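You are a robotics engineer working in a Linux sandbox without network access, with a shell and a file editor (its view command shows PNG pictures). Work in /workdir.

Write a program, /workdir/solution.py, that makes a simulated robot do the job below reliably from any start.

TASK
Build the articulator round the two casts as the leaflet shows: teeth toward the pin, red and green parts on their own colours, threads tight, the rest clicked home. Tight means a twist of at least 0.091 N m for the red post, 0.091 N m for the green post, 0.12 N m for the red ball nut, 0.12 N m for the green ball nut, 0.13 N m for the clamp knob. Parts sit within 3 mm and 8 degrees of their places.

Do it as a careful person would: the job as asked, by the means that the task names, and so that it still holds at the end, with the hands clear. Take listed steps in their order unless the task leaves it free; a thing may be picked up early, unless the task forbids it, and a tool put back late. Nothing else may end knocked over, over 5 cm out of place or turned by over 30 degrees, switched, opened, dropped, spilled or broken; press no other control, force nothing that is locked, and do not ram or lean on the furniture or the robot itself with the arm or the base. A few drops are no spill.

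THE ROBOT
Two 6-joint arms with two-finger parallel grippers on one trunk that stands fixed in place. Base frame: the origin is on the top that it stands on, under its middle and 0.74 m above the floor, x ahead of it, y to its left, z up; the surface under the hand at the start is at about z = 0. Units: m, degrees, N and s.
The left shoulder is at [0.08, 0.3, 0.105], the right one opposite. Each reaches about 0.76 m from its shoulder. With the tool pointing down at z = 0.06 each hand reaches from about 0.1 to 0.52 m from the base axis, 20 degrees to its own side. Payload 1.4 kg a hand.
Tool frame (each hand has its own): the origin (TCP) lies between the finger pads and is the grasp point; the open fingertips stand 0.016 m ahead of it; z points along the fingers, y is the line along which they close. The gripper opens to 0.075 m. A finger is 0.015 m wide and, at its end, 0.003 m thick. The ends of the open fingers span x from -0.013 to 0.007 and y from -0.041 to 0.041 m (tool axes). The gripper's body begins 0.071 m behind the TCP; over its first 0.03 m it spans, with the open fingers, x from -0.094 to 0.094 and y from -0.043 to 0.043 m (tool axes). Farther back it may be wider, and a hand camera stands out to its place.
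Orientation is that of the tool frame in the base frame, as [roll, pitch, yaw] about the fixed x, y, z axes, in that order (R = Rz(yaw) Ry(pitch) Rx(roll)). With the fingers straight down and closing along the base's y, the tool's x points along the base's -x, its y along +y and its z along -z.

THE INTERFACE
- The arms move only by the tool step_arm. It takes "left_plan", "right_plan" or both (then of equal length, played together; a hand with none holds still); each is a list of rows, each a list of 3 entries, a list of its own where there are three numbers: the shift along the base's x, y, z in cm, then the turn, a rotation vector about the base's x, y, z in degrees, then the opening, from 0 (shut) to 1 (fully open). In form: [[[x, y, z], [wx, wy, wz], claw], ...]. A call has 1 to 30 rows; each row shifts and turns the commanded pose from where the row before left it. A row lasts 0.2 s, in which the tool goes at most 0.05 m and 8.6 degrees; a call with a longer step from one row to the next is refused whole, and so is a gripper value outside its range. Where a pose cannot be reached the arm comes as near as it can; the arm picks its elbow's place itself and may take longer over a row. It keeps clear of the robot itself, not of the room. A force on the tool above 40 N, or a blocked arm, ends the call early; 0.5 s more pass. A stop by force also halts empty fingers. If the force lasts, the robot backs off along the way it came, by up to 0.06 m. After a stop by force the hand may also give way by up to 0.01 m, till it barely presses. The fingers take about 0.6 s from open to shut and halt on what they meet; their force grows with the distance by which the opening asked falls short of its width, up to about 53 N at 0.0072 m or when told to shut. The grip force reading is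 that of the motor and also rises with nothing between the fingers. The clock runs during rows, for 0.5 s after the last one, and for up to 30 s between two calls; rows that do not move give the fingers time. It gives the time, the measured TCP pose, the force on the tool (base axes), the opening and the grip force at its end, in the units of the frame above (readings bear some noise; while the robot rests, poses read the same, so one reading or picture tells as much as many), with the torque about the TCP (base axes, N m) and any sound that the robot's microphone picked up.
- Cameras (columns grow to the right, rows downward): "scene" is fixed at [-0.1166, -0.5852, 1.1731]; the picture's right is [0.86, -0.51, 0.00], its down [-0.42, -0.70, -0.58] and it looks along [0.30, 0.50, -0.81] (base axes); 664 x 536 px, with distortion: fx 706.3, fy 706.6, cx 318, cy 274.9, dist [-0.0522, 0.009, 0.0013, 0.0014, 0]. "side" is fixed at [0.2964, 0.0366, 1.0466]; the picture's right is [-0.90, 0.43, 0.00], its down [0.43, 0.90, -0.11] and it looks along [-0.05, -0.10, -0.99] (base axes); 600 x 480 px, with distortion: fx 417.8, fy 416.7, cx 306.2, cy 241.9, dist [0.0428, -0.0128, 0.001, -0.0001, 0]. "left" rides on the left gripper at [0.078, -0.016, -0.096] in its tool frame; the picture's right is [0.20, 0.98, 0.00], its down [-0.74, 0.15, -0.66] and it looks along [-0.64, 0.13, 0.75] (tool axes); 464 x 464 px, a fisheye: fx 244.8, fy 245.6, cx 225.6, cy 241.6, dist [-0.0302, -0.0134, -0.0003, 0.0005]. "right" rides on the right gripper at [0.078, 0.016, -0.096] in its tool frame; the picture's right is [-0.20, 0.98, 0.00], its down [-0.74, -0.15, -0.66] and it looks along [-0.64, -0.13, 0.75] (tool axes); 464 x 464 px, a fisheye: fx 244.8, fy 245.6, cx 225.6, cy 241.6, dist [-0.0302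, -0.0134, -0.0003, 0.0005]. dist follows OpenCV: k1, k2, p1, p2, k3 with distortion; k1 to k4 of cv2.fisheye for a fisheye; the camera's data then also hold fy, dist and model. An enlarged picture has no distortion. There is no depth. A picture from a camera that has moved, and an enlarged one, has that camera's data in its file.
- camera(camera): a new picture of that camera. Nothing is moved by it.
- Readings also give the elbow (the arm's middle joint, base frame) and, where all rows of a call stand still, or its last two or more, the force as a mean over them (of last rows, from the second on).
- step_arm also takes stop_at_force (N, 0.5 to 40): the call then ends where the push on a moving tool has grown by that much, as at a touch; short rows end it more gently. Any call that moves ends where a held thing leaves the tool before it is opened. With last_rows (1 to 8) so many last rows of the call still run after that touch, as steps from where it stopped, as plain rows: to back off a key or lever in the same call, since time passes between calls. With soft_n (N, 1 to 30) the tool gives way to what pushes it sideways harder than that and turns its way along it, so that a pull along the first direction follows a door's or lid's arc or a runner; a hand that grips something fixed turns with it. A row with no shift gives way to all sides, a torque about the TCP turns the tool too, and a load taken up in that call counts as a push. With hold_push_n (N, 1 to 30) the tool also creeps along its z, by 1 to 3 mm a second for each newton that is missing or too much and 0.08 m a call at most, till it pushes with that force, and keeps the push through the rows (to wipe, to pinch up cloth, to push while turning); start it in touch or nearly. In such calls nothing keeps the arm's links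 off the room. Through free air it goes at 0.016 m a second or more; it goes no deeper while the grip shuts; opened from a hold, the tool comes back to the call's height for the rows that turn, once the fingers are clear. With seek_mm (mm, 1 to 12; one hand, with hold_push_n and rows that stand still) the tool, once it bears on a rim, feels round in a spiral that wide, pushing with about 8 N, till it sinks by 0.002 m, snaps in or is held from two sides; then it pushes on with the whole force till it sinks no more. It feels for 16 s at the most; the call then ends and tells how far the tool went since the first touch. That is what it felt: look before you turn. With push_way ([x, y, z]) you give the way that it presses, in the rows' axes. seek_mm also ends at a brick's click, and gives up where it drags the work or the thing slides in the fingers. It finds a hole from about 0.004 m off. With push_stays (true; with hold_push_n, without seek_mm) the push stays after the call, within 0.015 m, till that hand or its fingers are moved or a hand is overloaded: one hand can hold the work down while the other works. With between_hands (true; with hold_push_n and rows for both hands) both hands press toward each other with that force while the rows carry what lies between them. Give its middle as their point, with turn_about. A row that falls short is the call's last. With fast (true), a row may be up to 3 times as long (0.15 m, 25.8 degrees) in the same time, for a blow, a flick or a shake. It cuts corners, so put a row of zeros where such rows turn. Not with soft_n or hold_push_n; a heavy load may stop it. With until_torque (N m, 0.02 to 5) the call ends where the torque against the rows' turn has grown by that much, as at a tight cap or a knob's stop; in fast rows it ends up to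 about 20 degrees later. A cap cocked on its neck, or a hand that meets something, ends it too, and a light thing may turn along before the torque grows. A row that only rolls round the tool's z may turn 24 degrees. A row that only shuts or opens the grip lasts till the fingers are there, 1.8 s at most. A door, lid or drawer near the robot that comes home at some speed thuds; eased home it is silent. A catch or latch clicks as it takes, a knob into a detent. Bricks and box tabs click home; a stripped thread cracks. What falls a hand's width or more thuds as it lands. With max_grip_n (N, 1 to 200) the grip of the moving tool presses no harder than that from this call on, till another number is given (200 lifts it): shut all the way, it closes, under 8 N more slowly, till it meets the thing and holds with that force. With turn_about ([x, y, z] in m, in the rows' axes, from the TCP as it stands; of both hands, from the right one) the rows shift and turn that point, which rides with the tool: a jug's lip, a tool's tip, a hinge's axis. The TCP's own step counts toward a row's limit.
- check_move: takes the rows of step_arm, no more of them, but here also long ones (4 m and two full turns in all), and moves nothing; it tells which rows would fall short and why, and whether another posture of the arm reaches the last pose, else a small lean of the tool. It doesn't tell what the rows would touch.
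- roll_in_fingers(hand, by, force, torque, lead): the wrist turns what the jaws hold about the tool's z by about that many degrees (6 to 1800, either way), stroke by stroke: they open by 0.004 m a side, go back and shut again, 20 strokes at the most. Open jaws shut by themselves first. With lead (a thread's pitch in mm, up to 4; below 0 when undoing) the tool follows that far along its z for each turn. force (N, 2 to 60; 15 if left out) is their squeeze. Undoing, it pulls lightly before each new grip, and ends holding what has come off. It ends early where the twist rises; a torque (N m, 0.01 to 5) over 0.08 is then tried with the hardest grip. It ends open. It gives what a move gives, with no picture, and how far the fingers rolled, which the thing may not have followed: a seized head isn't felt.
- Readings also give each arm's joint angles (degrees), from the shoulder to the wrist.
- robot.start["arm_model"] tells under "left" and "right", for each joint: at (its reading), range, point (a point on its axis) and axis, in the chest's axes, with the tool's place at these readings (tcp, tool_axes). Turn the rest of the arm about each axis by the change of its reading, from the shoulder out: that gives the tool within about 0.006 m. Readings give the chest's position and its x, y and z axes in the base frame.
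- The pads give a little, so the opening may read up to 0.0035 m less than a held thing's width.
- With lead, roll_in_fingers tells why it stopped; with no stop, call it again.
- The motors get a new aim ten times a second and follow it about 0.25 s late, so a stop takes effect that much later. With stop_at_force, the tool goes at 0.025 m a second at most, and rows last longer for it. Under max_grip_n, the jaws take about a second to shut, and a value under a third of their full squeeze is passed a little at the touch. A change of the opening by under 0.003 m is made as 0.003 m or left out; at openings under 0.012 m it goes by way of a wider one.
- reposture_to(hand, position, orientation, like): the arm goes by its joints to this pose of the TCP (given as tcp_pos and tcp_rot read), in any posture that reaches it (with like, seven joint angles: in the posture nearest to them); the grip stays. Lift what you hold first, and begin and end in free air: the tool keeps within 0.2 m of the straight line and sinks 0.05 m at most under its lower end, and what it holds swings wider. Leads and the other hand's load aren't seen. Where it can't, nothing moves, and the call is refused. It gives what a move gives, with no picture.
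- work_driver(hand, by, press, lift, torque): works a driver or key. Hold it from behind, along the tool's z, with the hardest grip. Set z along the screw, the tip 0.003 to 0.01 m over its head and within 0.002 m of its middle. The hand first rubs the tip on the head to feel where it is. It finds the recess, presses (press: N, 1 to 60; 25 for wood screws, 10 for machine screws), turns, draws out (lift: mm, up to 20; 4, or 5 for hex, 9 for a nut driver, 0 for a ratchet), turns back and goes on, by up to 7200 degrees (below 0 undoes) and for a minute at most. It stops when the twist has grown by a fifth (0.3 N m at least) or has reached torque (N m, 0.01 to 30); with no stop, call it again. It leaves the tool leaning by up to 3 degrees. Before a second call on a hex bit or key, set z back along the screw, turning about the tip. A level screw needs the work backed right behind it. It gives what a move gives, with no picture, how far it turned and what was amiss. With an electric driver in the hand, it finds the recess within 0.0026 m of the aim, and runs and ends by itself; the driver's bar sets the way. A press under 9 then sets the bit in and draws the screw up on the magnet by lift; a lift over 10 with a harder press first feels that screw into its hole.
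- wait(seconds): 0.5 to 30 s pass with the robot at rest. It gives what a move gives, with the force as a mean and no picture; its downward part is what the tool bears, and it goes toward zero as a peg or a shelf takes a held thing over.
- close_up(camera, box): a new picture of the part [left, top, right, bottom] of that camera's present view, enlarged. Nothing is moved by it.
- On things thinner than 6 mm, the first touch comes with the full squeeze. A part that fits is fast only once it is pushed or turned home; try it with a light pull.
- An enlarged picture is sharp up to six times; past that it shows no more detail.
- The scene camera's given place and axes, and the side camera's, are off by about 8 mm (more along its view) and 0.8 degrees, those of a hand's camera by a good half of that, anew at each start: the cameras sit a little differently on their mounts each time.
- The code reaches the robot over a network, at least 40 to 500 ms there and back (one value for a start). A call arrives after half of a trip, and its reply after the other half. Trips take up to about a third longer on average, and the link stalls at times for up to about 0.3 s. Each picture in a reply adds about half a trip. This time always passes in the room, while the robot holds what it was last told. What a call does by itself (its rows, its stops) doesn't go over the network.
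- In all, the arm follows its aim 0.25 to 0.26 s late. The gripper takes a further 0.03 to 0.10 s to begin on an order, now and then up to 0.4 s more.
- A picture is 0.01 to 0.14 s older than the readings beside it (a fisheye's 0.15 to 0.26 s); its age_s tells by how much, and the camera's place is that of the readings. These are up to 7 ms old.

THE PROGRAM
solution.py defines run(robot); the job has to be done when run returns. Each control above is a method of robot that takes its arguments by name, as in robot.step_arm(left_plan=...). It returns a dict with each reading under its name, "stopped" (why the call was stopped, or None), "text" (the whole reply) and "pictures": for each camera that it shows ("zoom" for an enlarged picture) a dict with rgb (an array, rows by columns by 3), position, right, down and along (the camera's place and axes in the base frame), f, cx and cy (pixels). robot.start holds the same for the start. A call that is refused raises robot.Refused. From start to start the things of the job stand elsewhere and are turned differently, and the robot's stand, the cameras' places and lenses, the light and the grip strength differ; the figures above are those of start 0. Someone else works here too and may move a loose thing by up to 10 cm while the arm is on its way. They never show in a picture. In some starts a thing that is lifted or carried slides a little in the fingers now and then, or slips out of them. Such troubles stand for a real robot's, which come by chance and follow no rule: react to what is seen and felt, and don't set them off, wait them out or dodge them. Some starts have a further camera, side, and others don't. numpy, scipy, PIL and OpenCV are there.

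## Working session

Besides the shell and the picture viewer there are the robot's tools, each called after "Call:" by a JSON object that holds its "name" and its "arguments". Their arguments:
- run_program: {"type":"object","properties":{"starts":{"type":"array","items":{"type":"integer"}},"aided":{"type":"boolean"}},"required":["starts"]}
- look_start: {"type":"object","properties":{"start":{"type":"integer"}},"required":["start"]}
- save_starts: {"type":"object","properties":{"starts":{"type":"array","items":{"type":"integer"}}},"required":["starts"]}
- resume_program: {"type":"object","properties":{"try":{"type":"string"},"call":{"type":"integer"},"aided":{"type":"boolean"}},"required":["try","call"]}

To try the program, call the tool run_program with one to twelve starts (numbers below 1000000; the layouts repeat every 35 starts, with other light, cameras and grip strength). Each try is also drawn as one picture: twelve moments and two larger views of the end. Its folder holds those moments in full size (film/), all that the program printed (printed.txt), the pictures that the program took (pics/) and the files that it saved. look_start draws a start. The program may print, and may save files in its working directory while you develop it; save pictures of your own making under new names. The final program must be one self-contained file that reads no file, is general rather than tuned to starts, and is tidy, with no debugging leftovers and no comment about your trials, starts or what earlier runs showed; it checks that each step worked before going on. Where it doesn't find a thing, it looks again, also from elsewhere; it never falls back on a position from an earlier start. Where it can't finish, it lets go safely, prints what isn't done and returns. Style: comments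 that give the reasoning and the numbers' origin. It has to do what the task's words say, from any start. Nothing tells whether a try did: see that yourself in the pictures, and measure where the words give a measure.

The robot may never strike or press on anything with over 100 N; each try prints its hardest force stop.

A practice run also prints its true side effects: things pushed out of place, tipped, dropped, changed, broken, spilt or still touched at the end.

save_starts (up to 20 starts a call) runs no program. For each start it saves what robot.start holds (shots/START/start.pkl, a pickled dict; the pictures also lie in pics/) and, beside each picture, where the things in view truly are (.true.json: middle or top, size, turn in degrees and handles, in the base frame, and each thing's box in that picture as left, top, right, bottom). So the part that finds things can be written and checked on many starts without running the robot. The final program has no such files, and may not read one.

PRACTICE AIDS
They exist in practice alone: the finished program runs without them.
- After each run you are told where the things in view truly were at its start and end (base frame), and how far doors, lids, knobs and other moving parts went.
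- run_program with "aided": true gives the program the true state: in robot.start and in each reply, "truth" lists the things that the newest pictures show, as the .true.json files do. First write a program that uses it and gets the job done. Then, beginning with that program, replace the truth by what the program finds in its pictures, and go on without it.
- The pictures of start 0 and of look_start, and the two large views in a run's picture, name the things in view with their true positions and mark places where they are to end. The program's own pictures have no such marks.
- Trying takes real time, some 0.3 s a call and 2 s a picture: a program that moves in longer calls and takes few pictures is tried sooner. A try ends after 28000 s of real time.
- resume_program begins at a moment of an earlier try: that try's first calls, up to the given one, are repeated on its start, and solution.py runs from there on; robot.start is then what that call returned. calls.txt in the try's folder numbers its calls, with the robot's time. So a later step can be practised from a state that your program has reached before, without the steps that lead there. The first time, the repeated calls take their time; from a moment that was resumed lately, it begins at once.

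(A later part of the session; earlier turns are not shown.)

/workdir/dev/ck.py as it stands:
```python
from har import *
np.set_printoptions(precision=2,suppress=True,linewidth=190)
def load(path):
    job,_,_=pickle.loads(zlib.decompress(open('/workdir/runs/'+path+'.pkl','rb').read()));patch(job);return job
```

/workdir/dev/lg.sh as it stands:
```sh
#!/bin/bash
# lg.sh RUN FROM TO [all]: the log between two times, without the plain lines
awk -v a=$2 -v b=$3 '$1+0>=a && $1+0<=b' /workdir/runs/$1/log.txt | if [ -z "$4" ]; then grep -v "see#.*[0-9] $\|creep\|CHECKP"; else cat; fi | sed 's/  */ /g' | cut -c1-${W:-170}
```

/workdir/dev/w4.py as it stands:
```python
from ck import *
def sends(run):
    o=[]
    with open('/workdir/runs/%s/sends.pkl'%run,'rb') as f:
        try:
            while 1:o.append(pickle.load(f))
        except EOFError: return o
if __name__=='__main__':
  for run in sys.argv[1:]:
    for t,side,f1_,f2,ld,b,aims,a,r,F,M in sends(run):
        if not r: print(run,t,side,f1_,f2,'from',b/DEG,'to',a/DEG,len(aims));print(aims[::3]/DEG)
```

```bash
cd /workdir; W=250 dev/lg.sh 032_start24 2170 2230 | head -30; cd dev; python3 - <<'E'
from w4 import *
for t,side,f1_,f2,ld,b,aims,a,r,F,M in sends('032_start24'):
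    if 2190<=t<=2225 : print(t,side,f1_,f2,len(aims),'before',(b/DEG).round(1),'aim',(aims[-1]/DEG).round(1),'after',(a/DEG).round(1),r)
E
```

```text
2184.6 close_in = J2 0.58 rest [0.4 0.5 0.1] tilt 1.1 p[187.9 201.4 23.1] F[1.5 4.0 0.8] Mz-0.02 w67.9
2191.2 mate lower cast
2203.2 travel = right p[226.6 76.4 63.5] F[0.0 0.5 2.4] Mz0.07 w57.8
2203.2 see_articulator = right True yaw -103.0
2213.8 >> left hand out of reach, approached as far as the arm can: row 21 (row 21: joint 4 at its end (1 is at the shoulder); short by 0.032 m and 7.0 degrees)
2214.8 follow = p[125.8 144.9 456.7] F[-0.9 -1.1 1.0] Mz0.06 w37.9
2214.8 SETBACK lower cast, attempt 1: the arm was stopped
2214.8 clear_hands 
2224.1 mate lower cast
2225.5 travel = right p[227.0 76.5 74.5] F[5.0 8.8 1.8] Mz0.01 w57.8
2225.5 see_articulator = right True yaw -102.7
2191.2 right follow g 6 before [74.6 56.6 44.3 65.6 -2.5 -3.5] aim [74.6 62.1 27.4 80.  -2.5 -3.5] after [74.5 59.2 31.5 78.1 -2.3 -3.6] True
2203.2 right follow g 33 before [74.5 59.2 31.5 78.1 -2.3 -3.6] aim [  63.8   34.7   73.9   78.4  -17.6 -102.9] after [  64.2   33.7   73.3   79.3  -18.5 -103.6] True
2206.3 right follow g 4 before [  64.2   33.7   73.3   79.3  -18.5 -103.6] aim [  65.6   30.8   76.8   75.3  -15.2 -101.8] after [  65.    32.4   76.7   75.8  -15.8 -102.5] True
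2214.8 left follow g 26 before [95.   7.8 60.5 81.  -0.4 -1.3] aim [-33.6 -47.3  79.2  78.5  44.8 -95.5] after [ -1.5 -37.8  73.2  86.8  50.2 -71.6] False
2215.9 left relax clear_hands 1 before [ -1.5 -37.8  73.2  86.8  50.2 -71.6] aim [ -1.4 -37.8  73.   87.   50.8 -72.5] after [  0.4 -37.8  73.3  87.1  51.2 -71.5] True
2216.9 right relax clear_hands 1 before [  65.1   32.2   76.9   75.7  -15.7 -102.4] aim [  65.3   32.2   76.2   76.4  -15.8 -102. ] after [  65.1   32.3   76.8   75.9  -15.7 -102.5] True
2218.8 right follow g 5 before [  65.1   32.3   76.8   75.9  -15.7 -102.5] aim [  65.1   30.6   69.6   83.3  -15.7 -102.5] after [  64.8   32.3   71.1   82.6  -15.8 -102.7] True
2224.1 left follow g 22 before [ -0.1 -37.9  73.4  86.8  51.1 -71.8] aim [95.   6.5 61.9 80.1  0.4 -1.4] after [94.5  5.8 62.6 80.8  1.3 -2.2] True
```

```bash
cd /workdir; W=200 dev/lg.sh 032_start25 1700 2200 | grep -v "see_seat\|close_in\|sink\|travel" | head -90
```

```text
1708.1 plan lower cast left final=True tilt 30>30 take[0.0 5.7 4.7] q[-50 -12 143 19 -2 -5]>[-20 -15 138 28 -9 -16] 0.2s
1711.1 pick lower cast
1734.5 mate lower cast
1737.9 see_articulator = left True yaw -92.4
1752.0 see_articulator = right True yaw -92.6
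1752.0 witnesses = ['right', 'left'] eye [35.7 -244.4 128.7] q[ 28 39 94 3 -64 69]
1776.3 TRUE lower cast rel [0.9 0.0 41.0] yaw 1 tilt 0 z [24.0 57.0] frame [300.0 230.0] -91.0
1776.3 check_seat = h 0.3
1787.2 TRUE lower cast rel [0.9 0.0 41.0] yaw 1 tilt 0 z [24.0 57.0] frame [300.0 230.0] -91.0
1787.2 ===== upper cast
1787.2 plan upper cast left final=True tilt 0>0 take[-0.0 5.0 18.0] q[-59 37 76 67 0 32]>[-15 10 101 69 0 -12] 0.2s
1792.6 pick upper cast
1808.6 mate upper cast
1813.2 see_articulator = left True yaw -92.5
1826.5 see_articulator = right True yaw -92.6
1826.5 witnesses = ['right', 'left'] eye [-137.6 -273.8 62.3] q[ 87 -10 146 -28 29 -55]
1871.2 TRUE upper cast rel [0.0 0.0 77.0] yaw 0 tilt 0 z [56.0 98.0] frame [300.0 230.0] -90.0
1871.2 check_seat = h -0.9
1881.4 TRUE upper cast rel [0.0 0.0 77.0] yaw 0 tilt 0 z [56.0 98.0] frame [300.0 230.0] -90.0
1881.4 ===== orange plate
1881.4 plan orange plate left final=True tilt 15>15 take[0.0 -0.0 4.0] q[ -52 -19 149 47 15 -100]>[-34 10 101 77 -13 58] 0.1s
1885.5 pick orange plate
1896.1 mate orange plate
1902.4 see_articulator = left True yaw -92.4
1916.3 see_articulator = right True yaw -92.4
1916.3 witnesses = ['right', 'left'] eye [25.8 -327.3 23.8] q[ 36 -5 120 27 -57 -81]
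1942.8 TRUE orange plate rel [0.0 0.0 108.0] yaw 0 tilt 0 z [93.0 123.0] frame [300.0 230.0] -90.0
1942.8 check_seat = h 0.8
1952.9 TRUE orange plate rel [0.0 0.0 108.0] yaw 0 tilt 0 z [93.0 123.0] frame [300.0 230.0] -90.0
1952.9 ===== upper frame
1952.9 plan upper frame left final=True tilt 15>15 take[-0.0 15.4 5.1] q[ 14 18 107 40 2 9]>[-16 -2 107 61 -3 -13] 0.1s
1958.4 pick upper frame
1973.5 mate upper frame
1976.8 see_articulator = left True yaw -92.4
1992.7 see_articulator = right True yaw -92.7
1992.7 witnesses = ['right', 'left'] eye [-50.0 -234.6 55.7] q[ 75 2 150 -61 4 -100]
2048.0 TRUE upper frame rel [0.0 -2.0 111.0] yaw 0 tilt 0 z [100.0 121.0] frame [300.0 230.0] -90.0
2048.0 check_seat = h 0.2
2058.8 TRUE upper frame rel [0.0 -2.0 111.0] yaw 0 tilt 0 z [100.0 121.0] frame [300.0 230.0] -90.0
2058.8 ===== guide pin
2058.8 plan guide pin left final=True tilt 22>22 take[1.5 -1.5 90.9] q[-47 41 51 65 -1 -3]>[-24 -26 123 62 -7 -16] 0.5s
2063.1 pick guide pin
2089.0 mate guide pin
2092.7 see_articulator = left True yaw -92.2
2107.7 see_articulator = right True yaw -92.0
2107.7 witnesses = ['right', 'left'] eye [75.8 -226.5 23.2] q[ 63 10 111 30 -14 -98]
2165.2 TRUE guide pin rel [-1.0 -61.0 78.0] yaw 45 tilt 4 z [26.0 129.0] frame [300.0 230.0] -90.0
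2165.2 see#542 ri guide pin 0.34 su3.4 d[8.4 2.5 2.1] 2.1 REJ
2165.2 see#546 ri guide pin 0.20 su1.1 d[4.0 2.2 1.7] 1.0 REJ
2176.2 see_articulator = right True yaw -92.6
2176.2 witnesses = ['right', 'left'] eye [-22.4 -237.8 101.5] q[ 39 27 121 -40 -61 66]
2176.2 SETBACK guide pin, attempt 1: the guide pin does not sit on its pegs
2176.2 clear_hands 
2197.1 plan guide pin left final=True tilt 31>30 take[-1.5 -2.3 91.2] q[-10 -28 125 64 25 58]>[-11 -28 125 62 22 45] 0.6s
```

```bash
cd /workdir; W=200 dev/lg.sh 032_start25 2089 2330 | grep -v "travel" | head -100; cat dev/ov.py
```

```text
2089.0 mate guide pin
2092.7 see_articulator = left True yaw -92.2
2107.7 see_articulator = right True yaw -92.0
2107.7 see_seat = [1 1] h 96.5 off [-0.3 1.1] sd [0.6 1.9 0.4] tilt 1.7
2107.7 witnesses = ['right', 'left'] eye [75.8 -226.5 23.2] q[ 63 10 111 30 -14 -98]
2107.7 see_seat = [2 2] h 96.4 off [-0.5 1.9] sd [0.2 0.1 0.3] tilt 1.9
2112.0 see_seat = [2 2] h 91.6 off [5.3 -1.3] sd [0.2 0.1 0.3] tilt 0.6
2117.6 see_seat = [2 2] h 89.7 off [-0.6 -0.8] sd [0.2 0.1 0.3] tilt 0.8
2121.0 see_seat = [2 2] h 89.2 off [-0.0 1.9] sd [0.2 0.1 0.4] tilt 0.7
2125.4 see_seat = [2 2] h 92.1 off [1.6 -1.6] sd [0.2 0.1 0.3] tilt 1.1
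2130.1 see_seat = [2 2] h 90.7 off [-1.3 1.4] sd [0.2 0.1 0.3] tilt 0.3
2130.1 close_in = J2 0.90 rest [1.1 -1.3 0.2] tilt 0.4 p[247.2 225.8 212.6] F[-0.8 0.8 2.5] Mz0.01 w12.5
2134.4 sink = p[253.9 223.2 200.4] F[0.5 -0.4 3.2] Mz-0.04 w12.5
2134.4 see_seat = [2 2] h 78.5 off [0.1 0.4] sd [0.3 0.2 1.3] tilt 3.3
2138.8 see_seat = [2 2] h 62.4 off [-0.1 0.0] sd [0.2 0.2 0.4] tilt 0.9
2138.8 close_in = J2 0.77 rest [0.3 -0.1 0.0] tilt 0.5 p[249.6 224.4 184.5] F[2.8 -2.0 3.2] Mz0.08 w12.5
2142.7 sink = p[253.2 222.6 175.0] F[-1.0 -0.4 4.6] Mz0.01 w12.5
2142.7 see_seat = [2 2] h 52.9 off [-1.4 0.5] sd [0.2 0.2 0.2] tilt 4.0
2147.0 see_seat = [2 2] h 32.6 off [0.0 0.1] sd [0.2 0.2 0.3] tilt 0.6
2152.5 see_seat = [2 2] h 32.2 off [0.2 0.0] sd [0.2 0.2 0.3] tilt 0.6
2152.5 close_in = J2 0.67 rest [0.3 -0.2 0.0] tilt 0.3 p[249.4 223.8 154.6] F[0.6 -0.9 2.0] Mz0.01 w12.5
2156.3 sink = p[251.6 223.0 144.1] F[0.7 -0.3 5.3] Mz-0.03 w12.5
2156.3 see_seat = [2 2] h 21.7 off [-3.3 1.6] sd [0.2 0.2 0.3] tilt 4.0
2165.2 TRUE guide pin rel [-1.0 -61.0 78.0] yaw 45 tilt 4 z [26.0 129.0] frame [300.0 230.0] -90.0
2165.2 see#542 ri guide pin 0.34 su3.4 d[8.4 2.5 2.1] 2.1 REJ
2165.2 see_seat = [1 2] h 1.4 off [-5.3 -0.0] sd [1.6 0.3 1.8] tilt 1.9
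2165.2 see#546 ri guide pin 0.20 su1.1 d[4.0 2.2 1.7] 1.0 REJ
2165.2 see_seat = [1 2] h 1.7 off [-3.8 -0.0] sd [2.8 0.3 3.1] tilt 0.8
2176.2 see_articulator = right True yaw -92.6
2176.2 see_seat = [1 1] h 2.0 off [4.9 0.4] sd [0.6 3.4 1.5] tilt 3.0
2176.2 witnesses = ['right', 'left'] eye [-22.4 -237.8 101.5] q[ 39 27 121 -40 -61 66]
2176.2 see_seat = [2 2] h 0.5 off [4.6 0.1] sd [0.3 0.3 0.3] tilt 3.2
2176.2 see_seat = [2 2] h 0.5 off [4.6 0.1] sd [0.3 0.3 0.3] tilt 3.2
2176.2 SETBACK guide pin, attempt 1: the guide pin does not sit on its pegs
2176.2 clear_hands 
2197.1 plan guide pin left final=True tilt 31>30 take[-1.5 -2.3 91.2] q[-10 -28 125 64 25 58]>[-11 -28 125 62 22 45] 0.6s
2203.6 pick guide pin
2208.2 close_in = J2 0.09 rest [-0.0 0.6 -0.1] tilt 1.4 p[249.9 227.0 132.0] F[-2.0 -0.7 -0.7] Mz-0.02 w23.7
2212.4 mate guide pin
2216.2 see#565 le lower frame 0.37 su1.2 d[-1.1 -3.3 0.1] 0.1 REJ
2216.2 see#566 le lower frame 0.37 su1.2 d[-1.2 -3.2 -0.2] 0.1 REJ
2216.2 see#567 le lower frame 0.37 su0.9 d[-1.3 -3.0 -0.9] 0.2 REJ
2216.2 see_articulator = left False yaw -92.3
2216.2 see#568 sc lower frame 0.42 su1.2 d[2.1 -0.2 -0.0] 0.4 REJ
2216.2 see_articulator = scene True yaw -91.9
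2240.9 see#570 ri lower frame 0.49 su0.6 d[0.7 -4.4 -1.6] 0.7 REJ
2240.9 see_articulator = right True yaw -92.5
2240.9 see_seat = [1 1] h 96.8 off [11.3 -5.0] sd [5.1 4.5 2.1] tilt 0.8
2240.9 witnesses = ['right', 'left'] eye [-192.0 -164.0 73.0] q[ 84 -5 110 16 37 35]
2240.9 see#577 le guide pin 0.08 su0.4 d[-0.4 -0.4 0.0] 0.3 REJ
2240.9 see_seat = [1 2] h 96.3 off [11.5 -5.4] sd [0.9 0.9 1.1] tilt 1.0
2248.5 see#581 le guide pin 0.18 su0.4 d[-0.5 -0.3 -0.5] 0.8 REJ
2248.5 see_seat = [1 2] h 87.5 off [2.1 -1.4] sd [0.8 0.8 1.0] tilt 1.3
2255.1 see#585 le guide pin 0.24 su0.5 d[-0.4 -0.4 0.1] 0.0 REJ
2255.1 see_seat = [1 2] h 89.3 off [-0.8 2.8] sd [0.8 0.8 0.7] tilt 0.6
2261.8 see#589 le guide pin 0.20 su0.4 d[-0.3 -0.4 0.2] 0.4 REJ
2261.8 see_seat = [1 2] h 89.6 off [-1.3 0.8] sd [0.9 0.9 0.7] tilt 0.7
2266.3 see#593 le guide pin 0.17 su0.4 d[-0.3 -0.4 0.4] 0.1 REJ
2266.3 see_seat = [1 2] h 85.7 off [-0.4 0.8] sd [0.8 0.8 0.9] tilt 1.4
2273.1 see#597 le guide pin 0.19 su0.8 d[-0.5 -0.7 0.7] 0.4 REJ
2273.1 see_seat = [1 2] h 89.5 off [-1.0 0.5] sd [0.8 0.9 0.8] tilt 0.5
2273.1 close_in = J2 0.51 rest [0.9 -0.5 0.2] tilt 0.5 p[250.0 226.3 223.4] F[-1.0 -2.5 -1.3] Mz0.04 w12.3
2276.9 sink = p[256.6 224.8 213.1] F[-2.5 -1.3 1.4] Mz0.09 w12.3
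2276.9 see#599 ri guide pin 0.13 su0.1 d[0.1 -0.1 -0.0] 0.1 REJ
2276.9 see_seat = [1 2] h 79.2 off [-0.4 0.2] sd [1.0 1.2 1.5] tilt 3.5
2281.3 see#603 ri guide pin 0.13 su0.2 d[0.2 -0.3 0.0] 0.7 REJ
2281.3 see_seat = [1 2] h 67.8 off [22.6 3.7] sd [1.2 1.5 1.9] tilt 3.5
2285.8 see_seat = [2 2] h 63.7 off [2.1 -2.3] sd [0.5 0.5 0.7] tilt 0.7
2292.5 see_seat = [2 2] h 63.3 off [1.6 0.8] sd [0.5 0.5 0.6] tilt 0.9
2299.2 see_seat = [2 2] h 63.3 off [1.4 0.5] sd [0.5 0.5 0.6] tilt 0.9
2303.7 see_seat = [2 2] h 63.6 off [0.7 -0.7] sd [0.5 0.5 0.6] tilt 1.0
2303.7 close_in = J2 1.08 rest [-0.4 0.6 -0.1] tilt 0.6 p[252.9 221.7 197.3] F[-1.5 -0.4 -2.3] Mz0.05 w12.3
2307.7 sink = p[258.1 220.6 184.5] F[-0.5 -0.3 1.2] Mz0.01 w12.3
2307.7 see#625 le guide pin 0.22 su0.3 d[-0.1 0.1 -0.1] 0.5 REJ
2307.7 see_seat = [1 2] h 51.0 off [-1.7 1.1] sd [0.6 0.6 0.6] tilt 5.3
2312.3 see_seat = [2 2] h 32.5 off [0.6 0.2] sd [0.4 0.4 0.4] tilt 0.6
2312.3 close_in = J2 0.77 rest [0.0 -0.4 0.1] tilt 0.2 p[251.6 221.4 166.4] F[3.4 1.0 2.9] Mz-0.09 w12.3
2316.3 sink = p[254.6 220.8 154.4] F[0.5 1.1 2.5] Mz-0.03 w12.3
2316.3 see_seat = [2 2] h 20.9 off [-3.7 -2.1] sd [0.5 0.5 0.5] tilt 4.8
2325.2 TRUE guide pin rel [2.0 -64.0 87.0] yaw 44 tilt 4 z [35.0 139.0] frame [300.0 230.0] -90.0
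2325.2 see_seat = [2 2] h 9.0 off [-4.2 -2.0] sd [0.5 0.6 0.4] tilt 4.7
2325.2 see_seat = [2 2] h 9.4 off [-4.3 -2.1] sd [0.5 0.5 0.4] tilt 4.7
import sys,cv2,numpy as np
from dbg import sheet
run=sys.argv[1];n=[int(x) for x in sys.argv[2:]]
sheet([cv2.imread(f'/workdir/runs/{run}/ov/{i:04d}.jpg') for i in n],min(len(n),3 if len(n)<7 else 4),size=464 if len(n)<7 else 350)
```

```bash
cd /workdir; cat src/32_parts*; grep -H "TRUE guide pin" runs/0[23]*/log.txt | cut -c1-130
```

```text
# The parts, measured in enlarged pictures by fitting these very shapes to their edges. Each has z up as
# it sits in the articulator, its origin in its lowest face, x toward green and y toward the hinge.

T_SHAPE = [[0, 1, 2, 7, 8, 9], [2, 3, 4, 5, 6, 7]]      # the two convex pieces of a frame's outline
CAST_OUTLINE = mirrored([(10, -27), (23.3, -17.3), (29.7, -3.3), (29.7, 21), (23.2, 27)])


def lower_frame():
    s = Shape()
    s.slab(mirrored([(16, -80), (36, -30), (36, 28), (64, 40), (64, 70)]), 3.4, 15.5, BLUE, convex=T_SHAPE)
    for x, colour in ((-1, RED), (1, GREEN)):
        s.spot(11.5, 15.5, (50 * x, 56), colour)
        s.peg(3, 15.5, 27, (50 * x, 56))
        s.peg(2.5, 15.5, 23, (21 * x, 0))
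    s.peg(4, 15.5, 21.7, (0, -64), chamfer=1.5)
    return s.finish()


def post(colour):
    s = Shape()
    s.lathe([(8, 0), (8, 61.4), (7.4, 62)], colour)
    s.peg(3, 62, 79)
    s.spot(3.3, 0)
    return s.finish()


def cross_bar():
    s = Shape()
    s.slab(octagon(62, 9.9, 4.9), 0, 7.8, STEEL)
    for x in (-50, 50):
        s.spot(3.5, 7.8, (x, 0))
    return s.finish()


def ball_nut(colour):
    s = Shape()
    s.lathe([(8.8, 0), (8.8, 11), (7.9, 12)], colour)
    s.ball(6, 18.4, STEEL)
    s.spot(3.1, 0)
    return s.finish()


def black_plate():
    s = Shape()
    s.slab(octagon(29, 25, 8), 0, 8, BLACK)
    s.slab(octagon(10, 14, 2.8), 8, 13, BLACK, top=octagon(8.8, 12.8, 2.8))
    for x in (-21, 21):
        s.spot(3.1, 8, (x, 0))
    return s.finish()


def pin_table():
    s = Shape()
    s.lathe([(14, 2.1), (14, 9.5), (13.4, 10)], WHITE)
    s.piece(np.vstack([at_height(circle(11, 12), z) for z in (0, 2.1)]), ANY)
    s.spot(4.5, 0)
    return s.finish()


def horseshoe(s, colour, foot, shoulder, crown):
    """Gum and teeth. Only the foot of the gum is a crisp edge."""
    gum = ([(0, -25.3), (14, -21.5), (23.4, -10.6), (28.2, 5), (28.2, 22.5)],
           [(0, -5.5), (3, -5.5), (6, -5.5), (13, 7), (17, 24.5)])
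    teeth = ([(0, -20), (11, -17), (19, -8), (24, 4), (25, 16)], [(0, -16), (8, -13), (14, -6), (18, 5), (19, 17)])
    for side in (-1, 1):
        for k in range(4):
            s.piece(np.vstack([at_height(np.multiply(line[k:k + 2], (side, 1)), z)
                               for lines, z in ((gum, foot), (gum, shoulder), (teeth, crown)) for line in lines]), colour)
    return at_height(mirrored(gum[0] + gum[1][::-1])[:-1], foot)


def lower_cast():
    s = Shape()
    s.slab(CAST_OUTLINE, 0.4, 12, WHITE)
    s.loop(np.delete(horseshoe(s, YELLOW, 12, 19, 32.5), 9, 0))
    return s.finish()


def upper_cast():
    s = Shape()
    s.slab(np.multiply(CAST_OUTLINE, 0.985), 21.9, 36.7, WHITE)
    s.slab(octagon(9.8, 14.2, 2.5), 36.7, 42, WHITE, top=octagon(8.8, 13.1, 2.5))
    horseshoe(s, BLUE, 21.9, 13, 0)
    return s.finish()


def orange_plate():
    s = Shape()
    s.slab(octagon(29, 25, 7.9), 0, 7.7, ORANGE)
    s.peg(3, 7.7, 29.8)
    s.peg(2.5, 7.7, 15, (0, -17))
    return s.finish()


def upper_frame():
    s = Shape()
    s.slab(mirrored([(11, -75), (20, -26), (20, 28), (64, 42), (64, 70)]), 0, 12.9, BLUE, convex=T_SHAPE)
    for x in (-50, 50):
        s.peg(4, 12.9, 18.8, (x, 56), chamfer=1.5)
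    s.peg(2.5, 12.9, 19.8, (0, 46))
    for radius, y in ((3.5, 0), (3, -17), (4.4, -64)):
        s.spot(radius, 12.9, (0, y))
    return s.finish()


def guide_pin():
    s = Shape()
    s.lathe([(1, 0), (3, 4), (3, 89.6)], STEEL)
    s.lathe([(6.9, 89.6), (6.9, 102.8)], YELLOW)
    return s.finish()


def clamp_knob():
    s = Shape()
    s.lathe([(8.2, 0), (8.2, 4)], BLACK)
    s.lathe([(12.8, 4), (12.8, 13), (11.5, 14.5)], BLACK)
    s.spot(3.1, 0)
    return s.finish()


def support_pin():
    s = Shape()
    s.lathe([(6, 0), (6, 32)], STEEL)
    s.lathe([(6.5, 32), (6.5, 37.2), (3.9, 40.2)], BLACK)
    s.spot(3.3, 0)
    return s.finish()


def joint_cap():
    s = Shape()
    s.lathe([(11, 0), (11, 8.2), (8.5, 10.8)], YELLOW)
    s.spot(4.6, 0)
    return s.finish()


def rack():
    """The loose board that the posts and the guide pin stand in; the red post is at its origin."""
    s = Shape()
    s.slab(np.add(octagon(101.8, 44, 4), (84.3, -24.4)), 0, 10, WOOD)
    s.slab(np.add(octagon(11, 11, 3), (168, 0)), 10, 40.5, WOOD)
    s.lathe([(2.2, 10), (2.2, 18)], WOOD, (126, 0))
    return s.finish()


def finger(way):
    """In tool axes, with its gripping face at y = 0 and its back toward way times y."""
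    s = Shape()
    sections = [np.array([[FINGER_FRONT, inner, z], [FINGER_FRONT, outer, z], [heel, outer, z], [heel, inner, z]])
                * (1, way, 1) for z, inner, outer, heel in FINGER_SECTIONS]
    s.loop(sections[0])
    for a, b in zip(sections, sections[1:]):
        s.piece(np.r_[a, b], BLACK)
        for k in (0, 1) if b is sections[-1] else (0, 1, 3):
            s.edge(a[k], b[k])
    return s.finish()

runs/030_start0/log.txt:3082.8 TRUE guide pin rel [1.4 -64.2 78.0] yaw 63 tilt 2 z [26.0 129.0] frame [292.0 144.0] -107.0
runs/030_start0/log.txt:3110.1  TRUE guide pin rel [2.6 -64.9 77.0] yaw 62 tilt 1 z [26.0 129.0] frame [292.0 144.0] -107.0
runs/030_start0/log.txt:3147.1  TRUE guide pin rel [2.3 -63.9 78.0] yaw 62 tilt 1 z [26.0 129.0] frame [292.0 144.0] -107.0
runs/032_start15/log.txt:2126.1  TRUE guide pin rel [-0.0 -64.0 77.0] yaw 65 tilt 1 z [26.0 129.0] frame [300.0 -70.0] -89.0
runs/032_start15/log.txt:2133.5 TRUE guide pin rel [-0.0 -64.0 77.0] yaw 65 tilt 1 z [26.0 129.0] frame [300.0 -70.0] -89.0
runs/032_start17/log.txt:2666.9  TRUE guide pin rel [-0.8 -63.8 78.0] yaw 66 tilt 2 z [26.0 129.0] frame [257.0 44.0] -107.0
runs/032_start17/log.txt:2677.7 TRUE guide pin rel [-0.8 -63.8 78.0] yaw 66 tilt 2 z [26.0 129.0] frame [257.0 44.0] -107.0
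runs/032_start18/log.txt:2579.4  TRUE guide pin rel [1.0 -64.0 78.0] yaw 57 tilt 0 z [26.0 129.0] frame [330.0 -80.0] -90.0
runs/032_start18/log.txt:2588.0 TRUE guide pin rel [1.0 -64.0 78.0] yaw 57 tilt 0 z [26.0 129.0] frame [330.0 -80.0] -90.0
runs/032_start21/log.txt:2165.8  TRUE guide pin rel [1.0 -65.0 78.0] yaw 59 tilt 1 z [26.0 129.0] frame [286.0 -72.0] -89.0
runs/032_start21/log.txt:2173.9 TRUE guide pin rel [1.0 -65.0 78.0] yaw 59 tilt 1 z [26.0 129.0] frame [286.0 -72.0] -89.0
runs/032_start25/log.txt:2165.2  TRUE guide pin rel [-1.0 -61.0 78.0] yaw 45 tilt 4 z [26.0 129.0] frame [300.0 230.0] -90.0
runs/032_start25/log.txt:2325.2  TRUE guide pin rel [2.0 -64.0 87.0] yaw 44 tilt 4 z [35.0 139.0] frame [300.0 230.0] -90.0
runs/032_start25/log.txt:2481.2  TRUE guide pin rel [-38.0 -99.0 52.0] yaw -89 tilt 177 z [0.0 103.0] frame [300.0 230.0] -90.0
```

```bash
cd /workdir; cat dev/why.py dev/w2.py dev/w5.py dev/p2.py dev/ck.py; cd dev; python3 why.py 032_start16/ck_08 8
```

```text
from ck import *
def why(B,p,T,lift=DRAW,n=8):
    places=spun(p,T);g=p.grips
    for arm in B.arms:
        sp,gr=np.nonzero(np.abs(places[:,2,:3]@g.pose[:,:3,1].T)<(0.2 if p.spins==ROUND else .75))
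        pr=tool_prices(B,arm,p,places[sp],g.pose[gr],g.width[gr],lift,False);k=np.flatnonzero(np.isfinite(pr));k=k[pr[k].argsort()]
        print(arm.side,len(k))
        for j in k[::max(1,len(k)//n)]:
            tool=places[sp[j]]@g.pose[gr[j]];q=inverse(arm.side,tool)[None];loc=finger_spheres(opening_for(g.width[gr[j]]));f=placed(tool,loc)[None]
            th,ro=B.arm_clearances(arm,q,f,B.robot_besides(arm,arm.partner.parking),[p])
            print(' price %.1f tilt %.0f'%(pr[j],angle_between(tool[:3,2],-Z)/DEG),(q[0]/DEG).round(),'fingers %.1f beside %.1f things %.1f robot %.1f own %.1f'%(B.clearance(f,[p])[0]/MM,min(B.clearance(f+(0,0,r,0),[p])[0] for r in(.005,.02,.04))/MM,th[0]/MM,ro[0]/MM,(p.shape.distance(apply(g.pose[gr[j]],loc[:,:3]))-loc[:,3]).min()/MM))
if __name__=='__main__':
    job=load(sys.argv[1]);B=job.bench;p=B.parts[int(sys.argv[2])];why(B,p,p.T);print('seat');why(B,p,seat_of(p),p.travel+SHORT)
from ck import *
def which(B,p,T,lift=DRAW,n=5):
    places=spun(p,T);g=p.grips
    for arm in B.arms:
        sp,gr=np.nonzero(np.abs(places[:,2,:3]@g.pose[:,:3,1].T)<(0.2 if p.spins==ROUND else .75))
        pr=tool_prices(B,arm,p,places[sp],g.pose[gr],g.width[gr],lift,False);k=np.flatnonzero(np.isfinite(pr));k=k[pr[k].argsort()]
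        print(arm.side,len(k));rows=[]
        for j in k:
            tool=places[sp[j]]@g.pose[gr[j]];q=inverse(arm.side,tool)[None];loc=finger_spheres(opening_for(g.width[gr[j]]));f=placed(tool,loc)[None]
            hand=placed(tool,hand_spheres(arm.side))[None];links=link_spheres(arm.side,q)
            d=dict(hand_stand=gap_between(hand,STAND_SPHERES)[0],hand_plate=gap_between(hand,PLATE_SPHERES)[0],f_stand=gap_between(f,STAND_SPHERES)[0],f_plate=gap_between(f,PLATE_SPHERES)[0],
              l_stand=gap_between(links[:,4:],STAND_SPHERES)[0],hand_own=gap_between(hand,links[0,:9])[0],f_own=gap_between(f,links[0,:7])[0])
            rows.append((min(d.values()),pr[j],angle_between(tool[:3,2],-Z)/DEG,(q[0]/DEG).round(),' '.join('%s %.0f'%(a,b/MM) for a,b in d.items()),B.clearance(f,[p])[0]/MM))
        rows.sort(key=lambda r:-r[0])
        for r in rows[:n]: print('  %.1f price %.1f tilt %.0f'%(r[0]/MM,r[1],r[2]),*r[3:])
job=load(sys.argv[1]);B=job.bench;p=B.parts[int(sys.argv[2])];print(p.T.round(3));which(B,p,p.T)
from w4 import *
import glob
for f in sorted(glob.glob('/workdir/runs/0*/sends.pkl')):
    run=f.split('/')[-2]
    L=[l for l in open(f.replace('sends.pkl','log.txt')) if "robot's body" in l or 'other arm' in l]
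    if not L: continue
    try: S=sends(run)
    except Exception as e: continue
    for t,side,f1_,f2,ld,b,aims,a,r,F,M in [s for s in S if len(s)==11]:
        if not r and any(abs(float(l.split()[0])-t)<3 for l in L):
            sp=np.vstack([placed(forward(side,a),np.vstack([hand_spheres(side),finger_spheres(.075)])),link_spheres(side,a)[4:]])
            g=(cdist(sp[:,:3],STAND_SPHERES[:,:3])-STAND_SPHERES[:,3]-sp[:,3:]);i,j=np.unravel_index(g.argmin(),g.shape)
            v=np.hypot(sp[:,0],sp[:,1])-sp[:,3];k=v.argmin()
            print(run,t,side,(a/DEG).round(),'stand gap %.0f'%(g.min()/MM),(sp[i]/MM).round(),(STAND_SPHERES[j]/MM).round(),'axis gap %.0f'%(v[k]/MM),(sp[k]/MM).round(),[l[-110:-30] for l in L if abs(float(l.split()[0])-t)<3][0])
# offline walk through the plans from a survey checkpoint
from ck import *
from p1 import desc
def walk(path):
    job=load(path);B=job.bench;o=[];t0=time.process_time()
    for a in B.arms: B.belief.move_arm(a.wrist,a.reading_for(a.parking))
    def put(a,q): B.belief.move_arm(a.wrist,a.reading_for(q))
    def goto(a,q,w):
        if not a.room(q)>-2*DEG: w.append('!REACH');return
        put(a.partner,a.partner.parking)
        try:
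            path=plan_route(B,a,q);g=B.moving_clearances(a,path)
            if g[1].min()<-0.005: w.append('shy%.0f'%(g[1].min()/MM))
        except Setback: w.append('!ROUTE')
        put(a,q)
    def carry(p,seat,w):
        m=plan_move(B,p,seat)
        if m is None: return None
        w.append(('' if seat is not None else '<'+p.name+'>')+desc(m,p));a=m.arm;a.opening=a.width=float(opening_for(m.width))
        goto(a,job.above(a,p,p.T@m.take),w);put(a,inverse_leaning(a.side,shifted(p.T@m.take,Z*(DRAW+.005))))
        a.load=p;a.opening=0;a.width=m.width;p.parent=a.wrist;p.value=inv(m.take)
        goto(a,inverse_leaning(a.side,shifted(m.place,Z*(p.travel+.025 if m.final else STANDOFF))),w)
        if m.final:
            put(a,inverse_leaning(a.side,shifted(m.place,Z*(p.travel+.012))));drop=p.travel+.012
            later=[inverse_leaning(a.side,shifted(a.wrist.T,Z*r)) for r in(-drop,-drop/2,0,.04)]
            later=np.vstack([s(q) for q in later if not np.isnan(q).any() for s in(a.spheres,a.ends)]);sight=unit(p.T[:3,3]-a.camera.T[:3,3])
            path=plan_viewpoint(B,a.partner,p,sight,later)
            if path is None: w.append('!VIEW')
            else:
                e=(forward(a.partner.side,path[-1])@a.partner.camera.mount.value)[:3,3]-p.T[:3,3];an=angle_between(-e,sight)/DEG
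                if np.linalg.norm(e)>.4 or not 35<an<145: w.append('v%.0f/%.0f'%(np.linalg.norm(e)*100,an))
        a.load=None;p.parent=None;p.value=m.place@inv(m.take);a.opening=a.width=float(opening_for(m.width))
        if m.final: put(a,job.above(a,p,m.place))
        return m
    def fetch(p,w,early):
        for k in range(10):
            if early and not gets_hemmed_in(B,p): return
            riders=B.touching(B.frame,-3*MM*Z,0)+B.touching(p,-3*MM*Z,0)
            if any(carry(x,None,w) for x in riders if x is not p): continue
            m=carry(p,None if early else seat_of(p),w)
            if m is not None:
                if m.final: return
            elif p.cramped<2 or not any(carry(x,None,w) for x in B.touching(p,0,.03)):
                if p.cramped==3: w.append('!NONE');return
                p.cramped+=1;B.room.give_way(p.T[:3,3]);w.append('gw')
        w.append('!LOOP')
    for p in B.parts[3:]:
        if p.score>=LIKELY and np.linalg.norm((p.T-B.frame.T)[:2,3])<.25 and not B.parts[1].home:
            w=[];fetch(p,w,True)
            if w: o.append('EARLY '+p.name+' '+','.join(w))
    for p in B.parts[1:]:
        if p.home: continue
        w=[]
        if p.score<LIKELY: w.append('!UNSEEN')
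        else: fetch(p,w,False)
        p.score=1;B.settle(p,0)
        try:
            if p.thread:
                a,wd,T=plan_strokes(B,p,seat_of(p));w.append('%s%d/%.0f'%(a.side[0],5*len(T)-5,angle_between(T[0,:3,2],-Z)/DEG))
            elif not p.loose:
                a,T=plan_push(B,p);t=angle_between(T[:3,2],-Z)/DEG
                if t>1: w.append('p%.0f'%t)
        except Setback: w.append('!STROKE')
        p.home=True
        if any(c in ','.join(w) for c in('!','gw','shy','<','v')) or len(w)>3 or '-v' in sys.argv: o.append(p.name.replace('ball ','')+' '+','.join(w))
    print(path,'%.0fs'%(time.process_time()-t0),' | '.join(o),flush=True)
if __name__=='__main__':
    for p in sys.argv[1:]:
        if p[0]!='-': walk(p)
from har import *
np.set_printoptions(precision=2,suppress=True,linewidth=190)
def load(path):
    job,_,_=pickle.loads(zlib.decompress(open('/workdir/runs/'+path+'.pkl','rb').read()));patch(job);return job
left 42
 price 1.0 tilt 1 [ -2. -24. 148.  57.  -0.   6.] fingers 4.3 beside 9.3 things 20.0 robot -41.6 own 4.7
 price 1.0 tilt 7 [ -0. -35. 152.  56.   1.   7.] fingers 3.8 beside 8.8 things 20.0 robot -58.5 own 4.7
 price 1.1 tilt 16 [ -3.  -5. 140.  61.  -1.   5.] fingers 2.9 beside 7.9 things 20.0 robot -28.4 own 4.6
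 price 1.1 tilt 7 [-11. -41. 154.  67.   7.  87.] fingers 1.6 beside 6.6 things 20.0 robot -13.8 own 4.7
 price 1.1 tilt 14 [  1. -46. 156.  56.   2.   9.] fingers 1.3 beside 6.3 things 20.0 robot -62.4 own 4.5
 price 1.2 tilt 15 [ -0. -41. 154.  66. -15. -82.] fingers 1.1 beside 6.1 things 20.0 robot -12.2 own 4.8
 price 1.3 tilt 15 [  3. -39. 153.  69.  14. 101.] fingers 1.1 beside 6.1 things 20.0 robot -17.4 own 4.8
 price 1.5 tilt 30 [ 49.  -1. 145.  62.  16. -30.] fingers 1.6 beside 6.6 things -16.4 robot 11.5 own 5.0
 price 2.9 tilt 22 [ 16. -33. 151.  72.  20. 116.] fingers 2.7 beside 7.7 things 20.0 robot -19.5 own 4.6
right 2
 price 3.0 tilt 38 [81. 56. 51. 35. -1. -1.] fingers 1.7 beside 6.7 things 20.0 robot -13.1 own 4.7
 price 4.4 tilt 45 [81. 49. 70. 17. -1. -1.] fingers 1.4 beside 6.4 things 7.8 robot -12.9 own 4.6
seat
left 187
 price 0.0 tilt 0 [-34.  10. 112.  58.   0. -25.] fingers -12.0 beside -10.5 things 2.6 robot 90.8 own 4.7
 price 0.1 tilt 8 [-33.  18. 107.  62.   3. -23.] fingers -14.0 beside -14.0 things -5.8 robot 93.0 own 4.8
 price 0.1 tilt 15 [-31.  24. 100.  70.   6. -21.] fingers -14.0 beside -14.0 things -4.7 robot 94.8 own 5.0
 price 0.2 tilt 15 [ -19.   -5.  133.   49.   15. -100.] fingers -10.5 beside -8.9 things 1.6 robot 85.9 own 4.8
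 price 0.4 tilt 23 [-15.  -3. 136.  45.  23. -96.] fingers -12.9 beside -11.5 things -1.1 robot 86.3 own 5.0
 price 0.6 tilt 30 [-29.  -6. 130.  45.  28.  68.] fingers -7.5 beside -6.3 things 2.7 robot 85.3 own 4.6
 price 0.9 tilt 38 [-24.  -6. 134.  41.  36.  71.] fingers -12.9 beside -11.5 things -1.5 robot 85.3 own 4.7
 price 1.3 tilt 45 [-18.  -6. 135.  42.  44.  77.] fingers -12.9 beside -12.0 things 0.2 robot 85.3 own 4.6
 price 2.9 tilt 52 [-55. -25. 157.   6. -35. -33.] fingers 3.3 beside 5.7 things 6.8 robot 78.6 own 4.6
right 130
 price 0.9 tilt 7 [ 72.  47.  59.  73.   7. -98.] fingers 5.7 beside 5.8 things 20.0 robot 98.1 own 5.0
 price 1.0 tilt 15 [ 75.  47.  63.  69.  15. -96.] fingers 3.3 beside 5.7 things 20.0 robot 93.1 own 5.0
 price 1.1 tilt 22 [68. 48. 55. 72. 22. 76.] fingers -0.9 beside 2.3 things 20.0 robot 84.9 own 4.7
 price 1.2 tilt 30 [ 63.  30.  88.  33.  -9. -15.] fingers -7.8 beside -7.6 things 2.6 robot 96.3 own 4.9
 price 1.4 tilt 30 [ 79.  48.  68.  64.  30. -91.] fingers 2.9 beside 5.7 things 20.0 robot 50.4 own 4.9
 price 1.7 tilt 37 [73. 45. 63. 66. 37. 80.] fingers 5.7 beside 5.9 things 20.0 robot 75.3 own 4.8
 price 1.8 tilt 45 [ 61.  22. 108.   6. -14. -14.] fingers -13.4 beside -13.4 things -2.5 robot 94.3 own 4.8
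 price 2.2 tilt 45 [ 83.  51.  70.  61.  45. -87.] fingers 4.7 beside 5.7 things 14.1 robot 13.5 own 4.6
 price 3.6 tilt 52 [77. 46. 68. 62. 52. 85.] fingers 4.6 beside 5.7 things 8.0 robot 71.6 own 4.5
```

```bash
cd /workdir; ls runs/032_start16 runs/032_start16/film shots | head -90; grep -n "SETBACK" runs/032_start16/log.txt runs/032_start26/log.txt runs/032_start19/log.txt runs/032_start27/log.txt | cut -c1-150
```

```text
runs/032_start16:
calls.txt
ck_01.pkl
ck_02.pkl
ck_03.pkl
ck_04.pkl
ck_05.pkl
ck_06.pkl
ck_07.pkl
ck_08.pkl
ck_fail.pkl
film
film.png
log.txt
obs.pkl
ov
pics
printed.txt
sends.pkl
solution.py

runs/032_start16/film:
00_0s.png
01_91s.png
02_243s.png
03_583s.png
04_817s.png
05_1226s.png
06_1640s.png
07_1912s.png
08_2145s.png
09_2792s.png
10_3441s.png
11_4172s.png

shots:
0
1
10
11
12
13
14
15
16
17
18
19
2
20
21
22
23
24
25
26
27
28
29
3
30
31
32
33
34
4
5
6
7
8
9
runs/032_start16/log.txt:566:1650.1 SETBACK green ball nut, attempt 1: the fingers have missed the green ball nut
runs/032_start16/log.txt:739:2036.8 SETBACK lower cast, attempt 1: no hand can take the lower cast
runs/032_start16/log.txt:755:2066.6 SETBACK lower cast, attempt 2: no hand can take the lower cast
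runs/032_start16/log.txt:788:2156.8 SETBACK lower cast, attempt 3: no hand can take the lower cast
runs/032_start16/log.txt:1007:2620.8 SETBACK lower cast, attempt 4: no hand can take the lower cast
runs/032_start16/log.txt:1379:3368.9 SETBACK lower cast, attempt 5: the lower cast is nowhere to be seen
runs/032_start16/log.txt:1755:4160.6 SETBACK lower cast, attempt 6: the lower cast is nowhere to be seen
runs/032_start26/log.txt:283: 758.6 SETBACK cross bar, attempt 1: the cross bar is not in the fingers
runs/032_start26/log.txt:742:1723.2 SETBACK lower cast, attempt 1: no hand can take the lower cast
runs/032_start26/log.txt:749:1738.9 SETBACK lower cast, attempt 2: no hand can take the lower cast
runs/032_start26/log.txt:759:1766.5 SETBACK lower cast, attempt 3: no hand can take the lower cast
runs/032_start26/log.txt:772:1795.0 SETBACK lower cast, attempt 4: no hand can take the lower cast
runs/032_start26/log.txt:1133:2407.9 SETBACK lower cast, attempt 5: the lower cast is not where it was
runs/032_start26/log.txt:1264:2500.6 SETBACK lower cast, attempt 6: the lower cast is not where it was
runs/032_start19/log.txt:625:1812.3 SETBACK black plate, attempt 1: no hand can take the black plate
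runs/032_start19/log.txt:636:1827.3 SETBACK black plate, attempt 2: no hand can take the black plate
runs/032_start19/log.txt:647:1842.1 SETBACK black plate, attempt 3: no hand can take the black plate
runs/032_start19/log.txt:662:1857.0 SETBACK black plate, attempt 4: no hand can take the black plate
runs/032_start19/log.txt:677:1872.8 SETBACK black plate, attempt 5: no hand can take the black plate
runs/032_start19/log.txt:695:1888.7 SETBACK black plate, attempt 6: no hand can take the black plate
runs/032_start27/log.txt:720:1796.7 SETBACK black plate, attempt 1: the black plate is not where it was
runs/032_start27/log.txt:811:1896.8 SETBACK black plate, attempt 2: the arm was stopped
runs/032_start27/log.txt:819:1924.3 SETBACK black plate, attempt 3: the arm was stopped
runs/032_start27/log.txt:827:1950.0 SETBACK black plate, attempt 4: the arm was stopped
runs/032_start27/log.txt:835:1977.2 SETBACK black plate, attempt 5: the arm was stopped
runs/032_start27/log.txt:843:2004.4 SETBACK black plate, attempt 6: the arm was stopped
```

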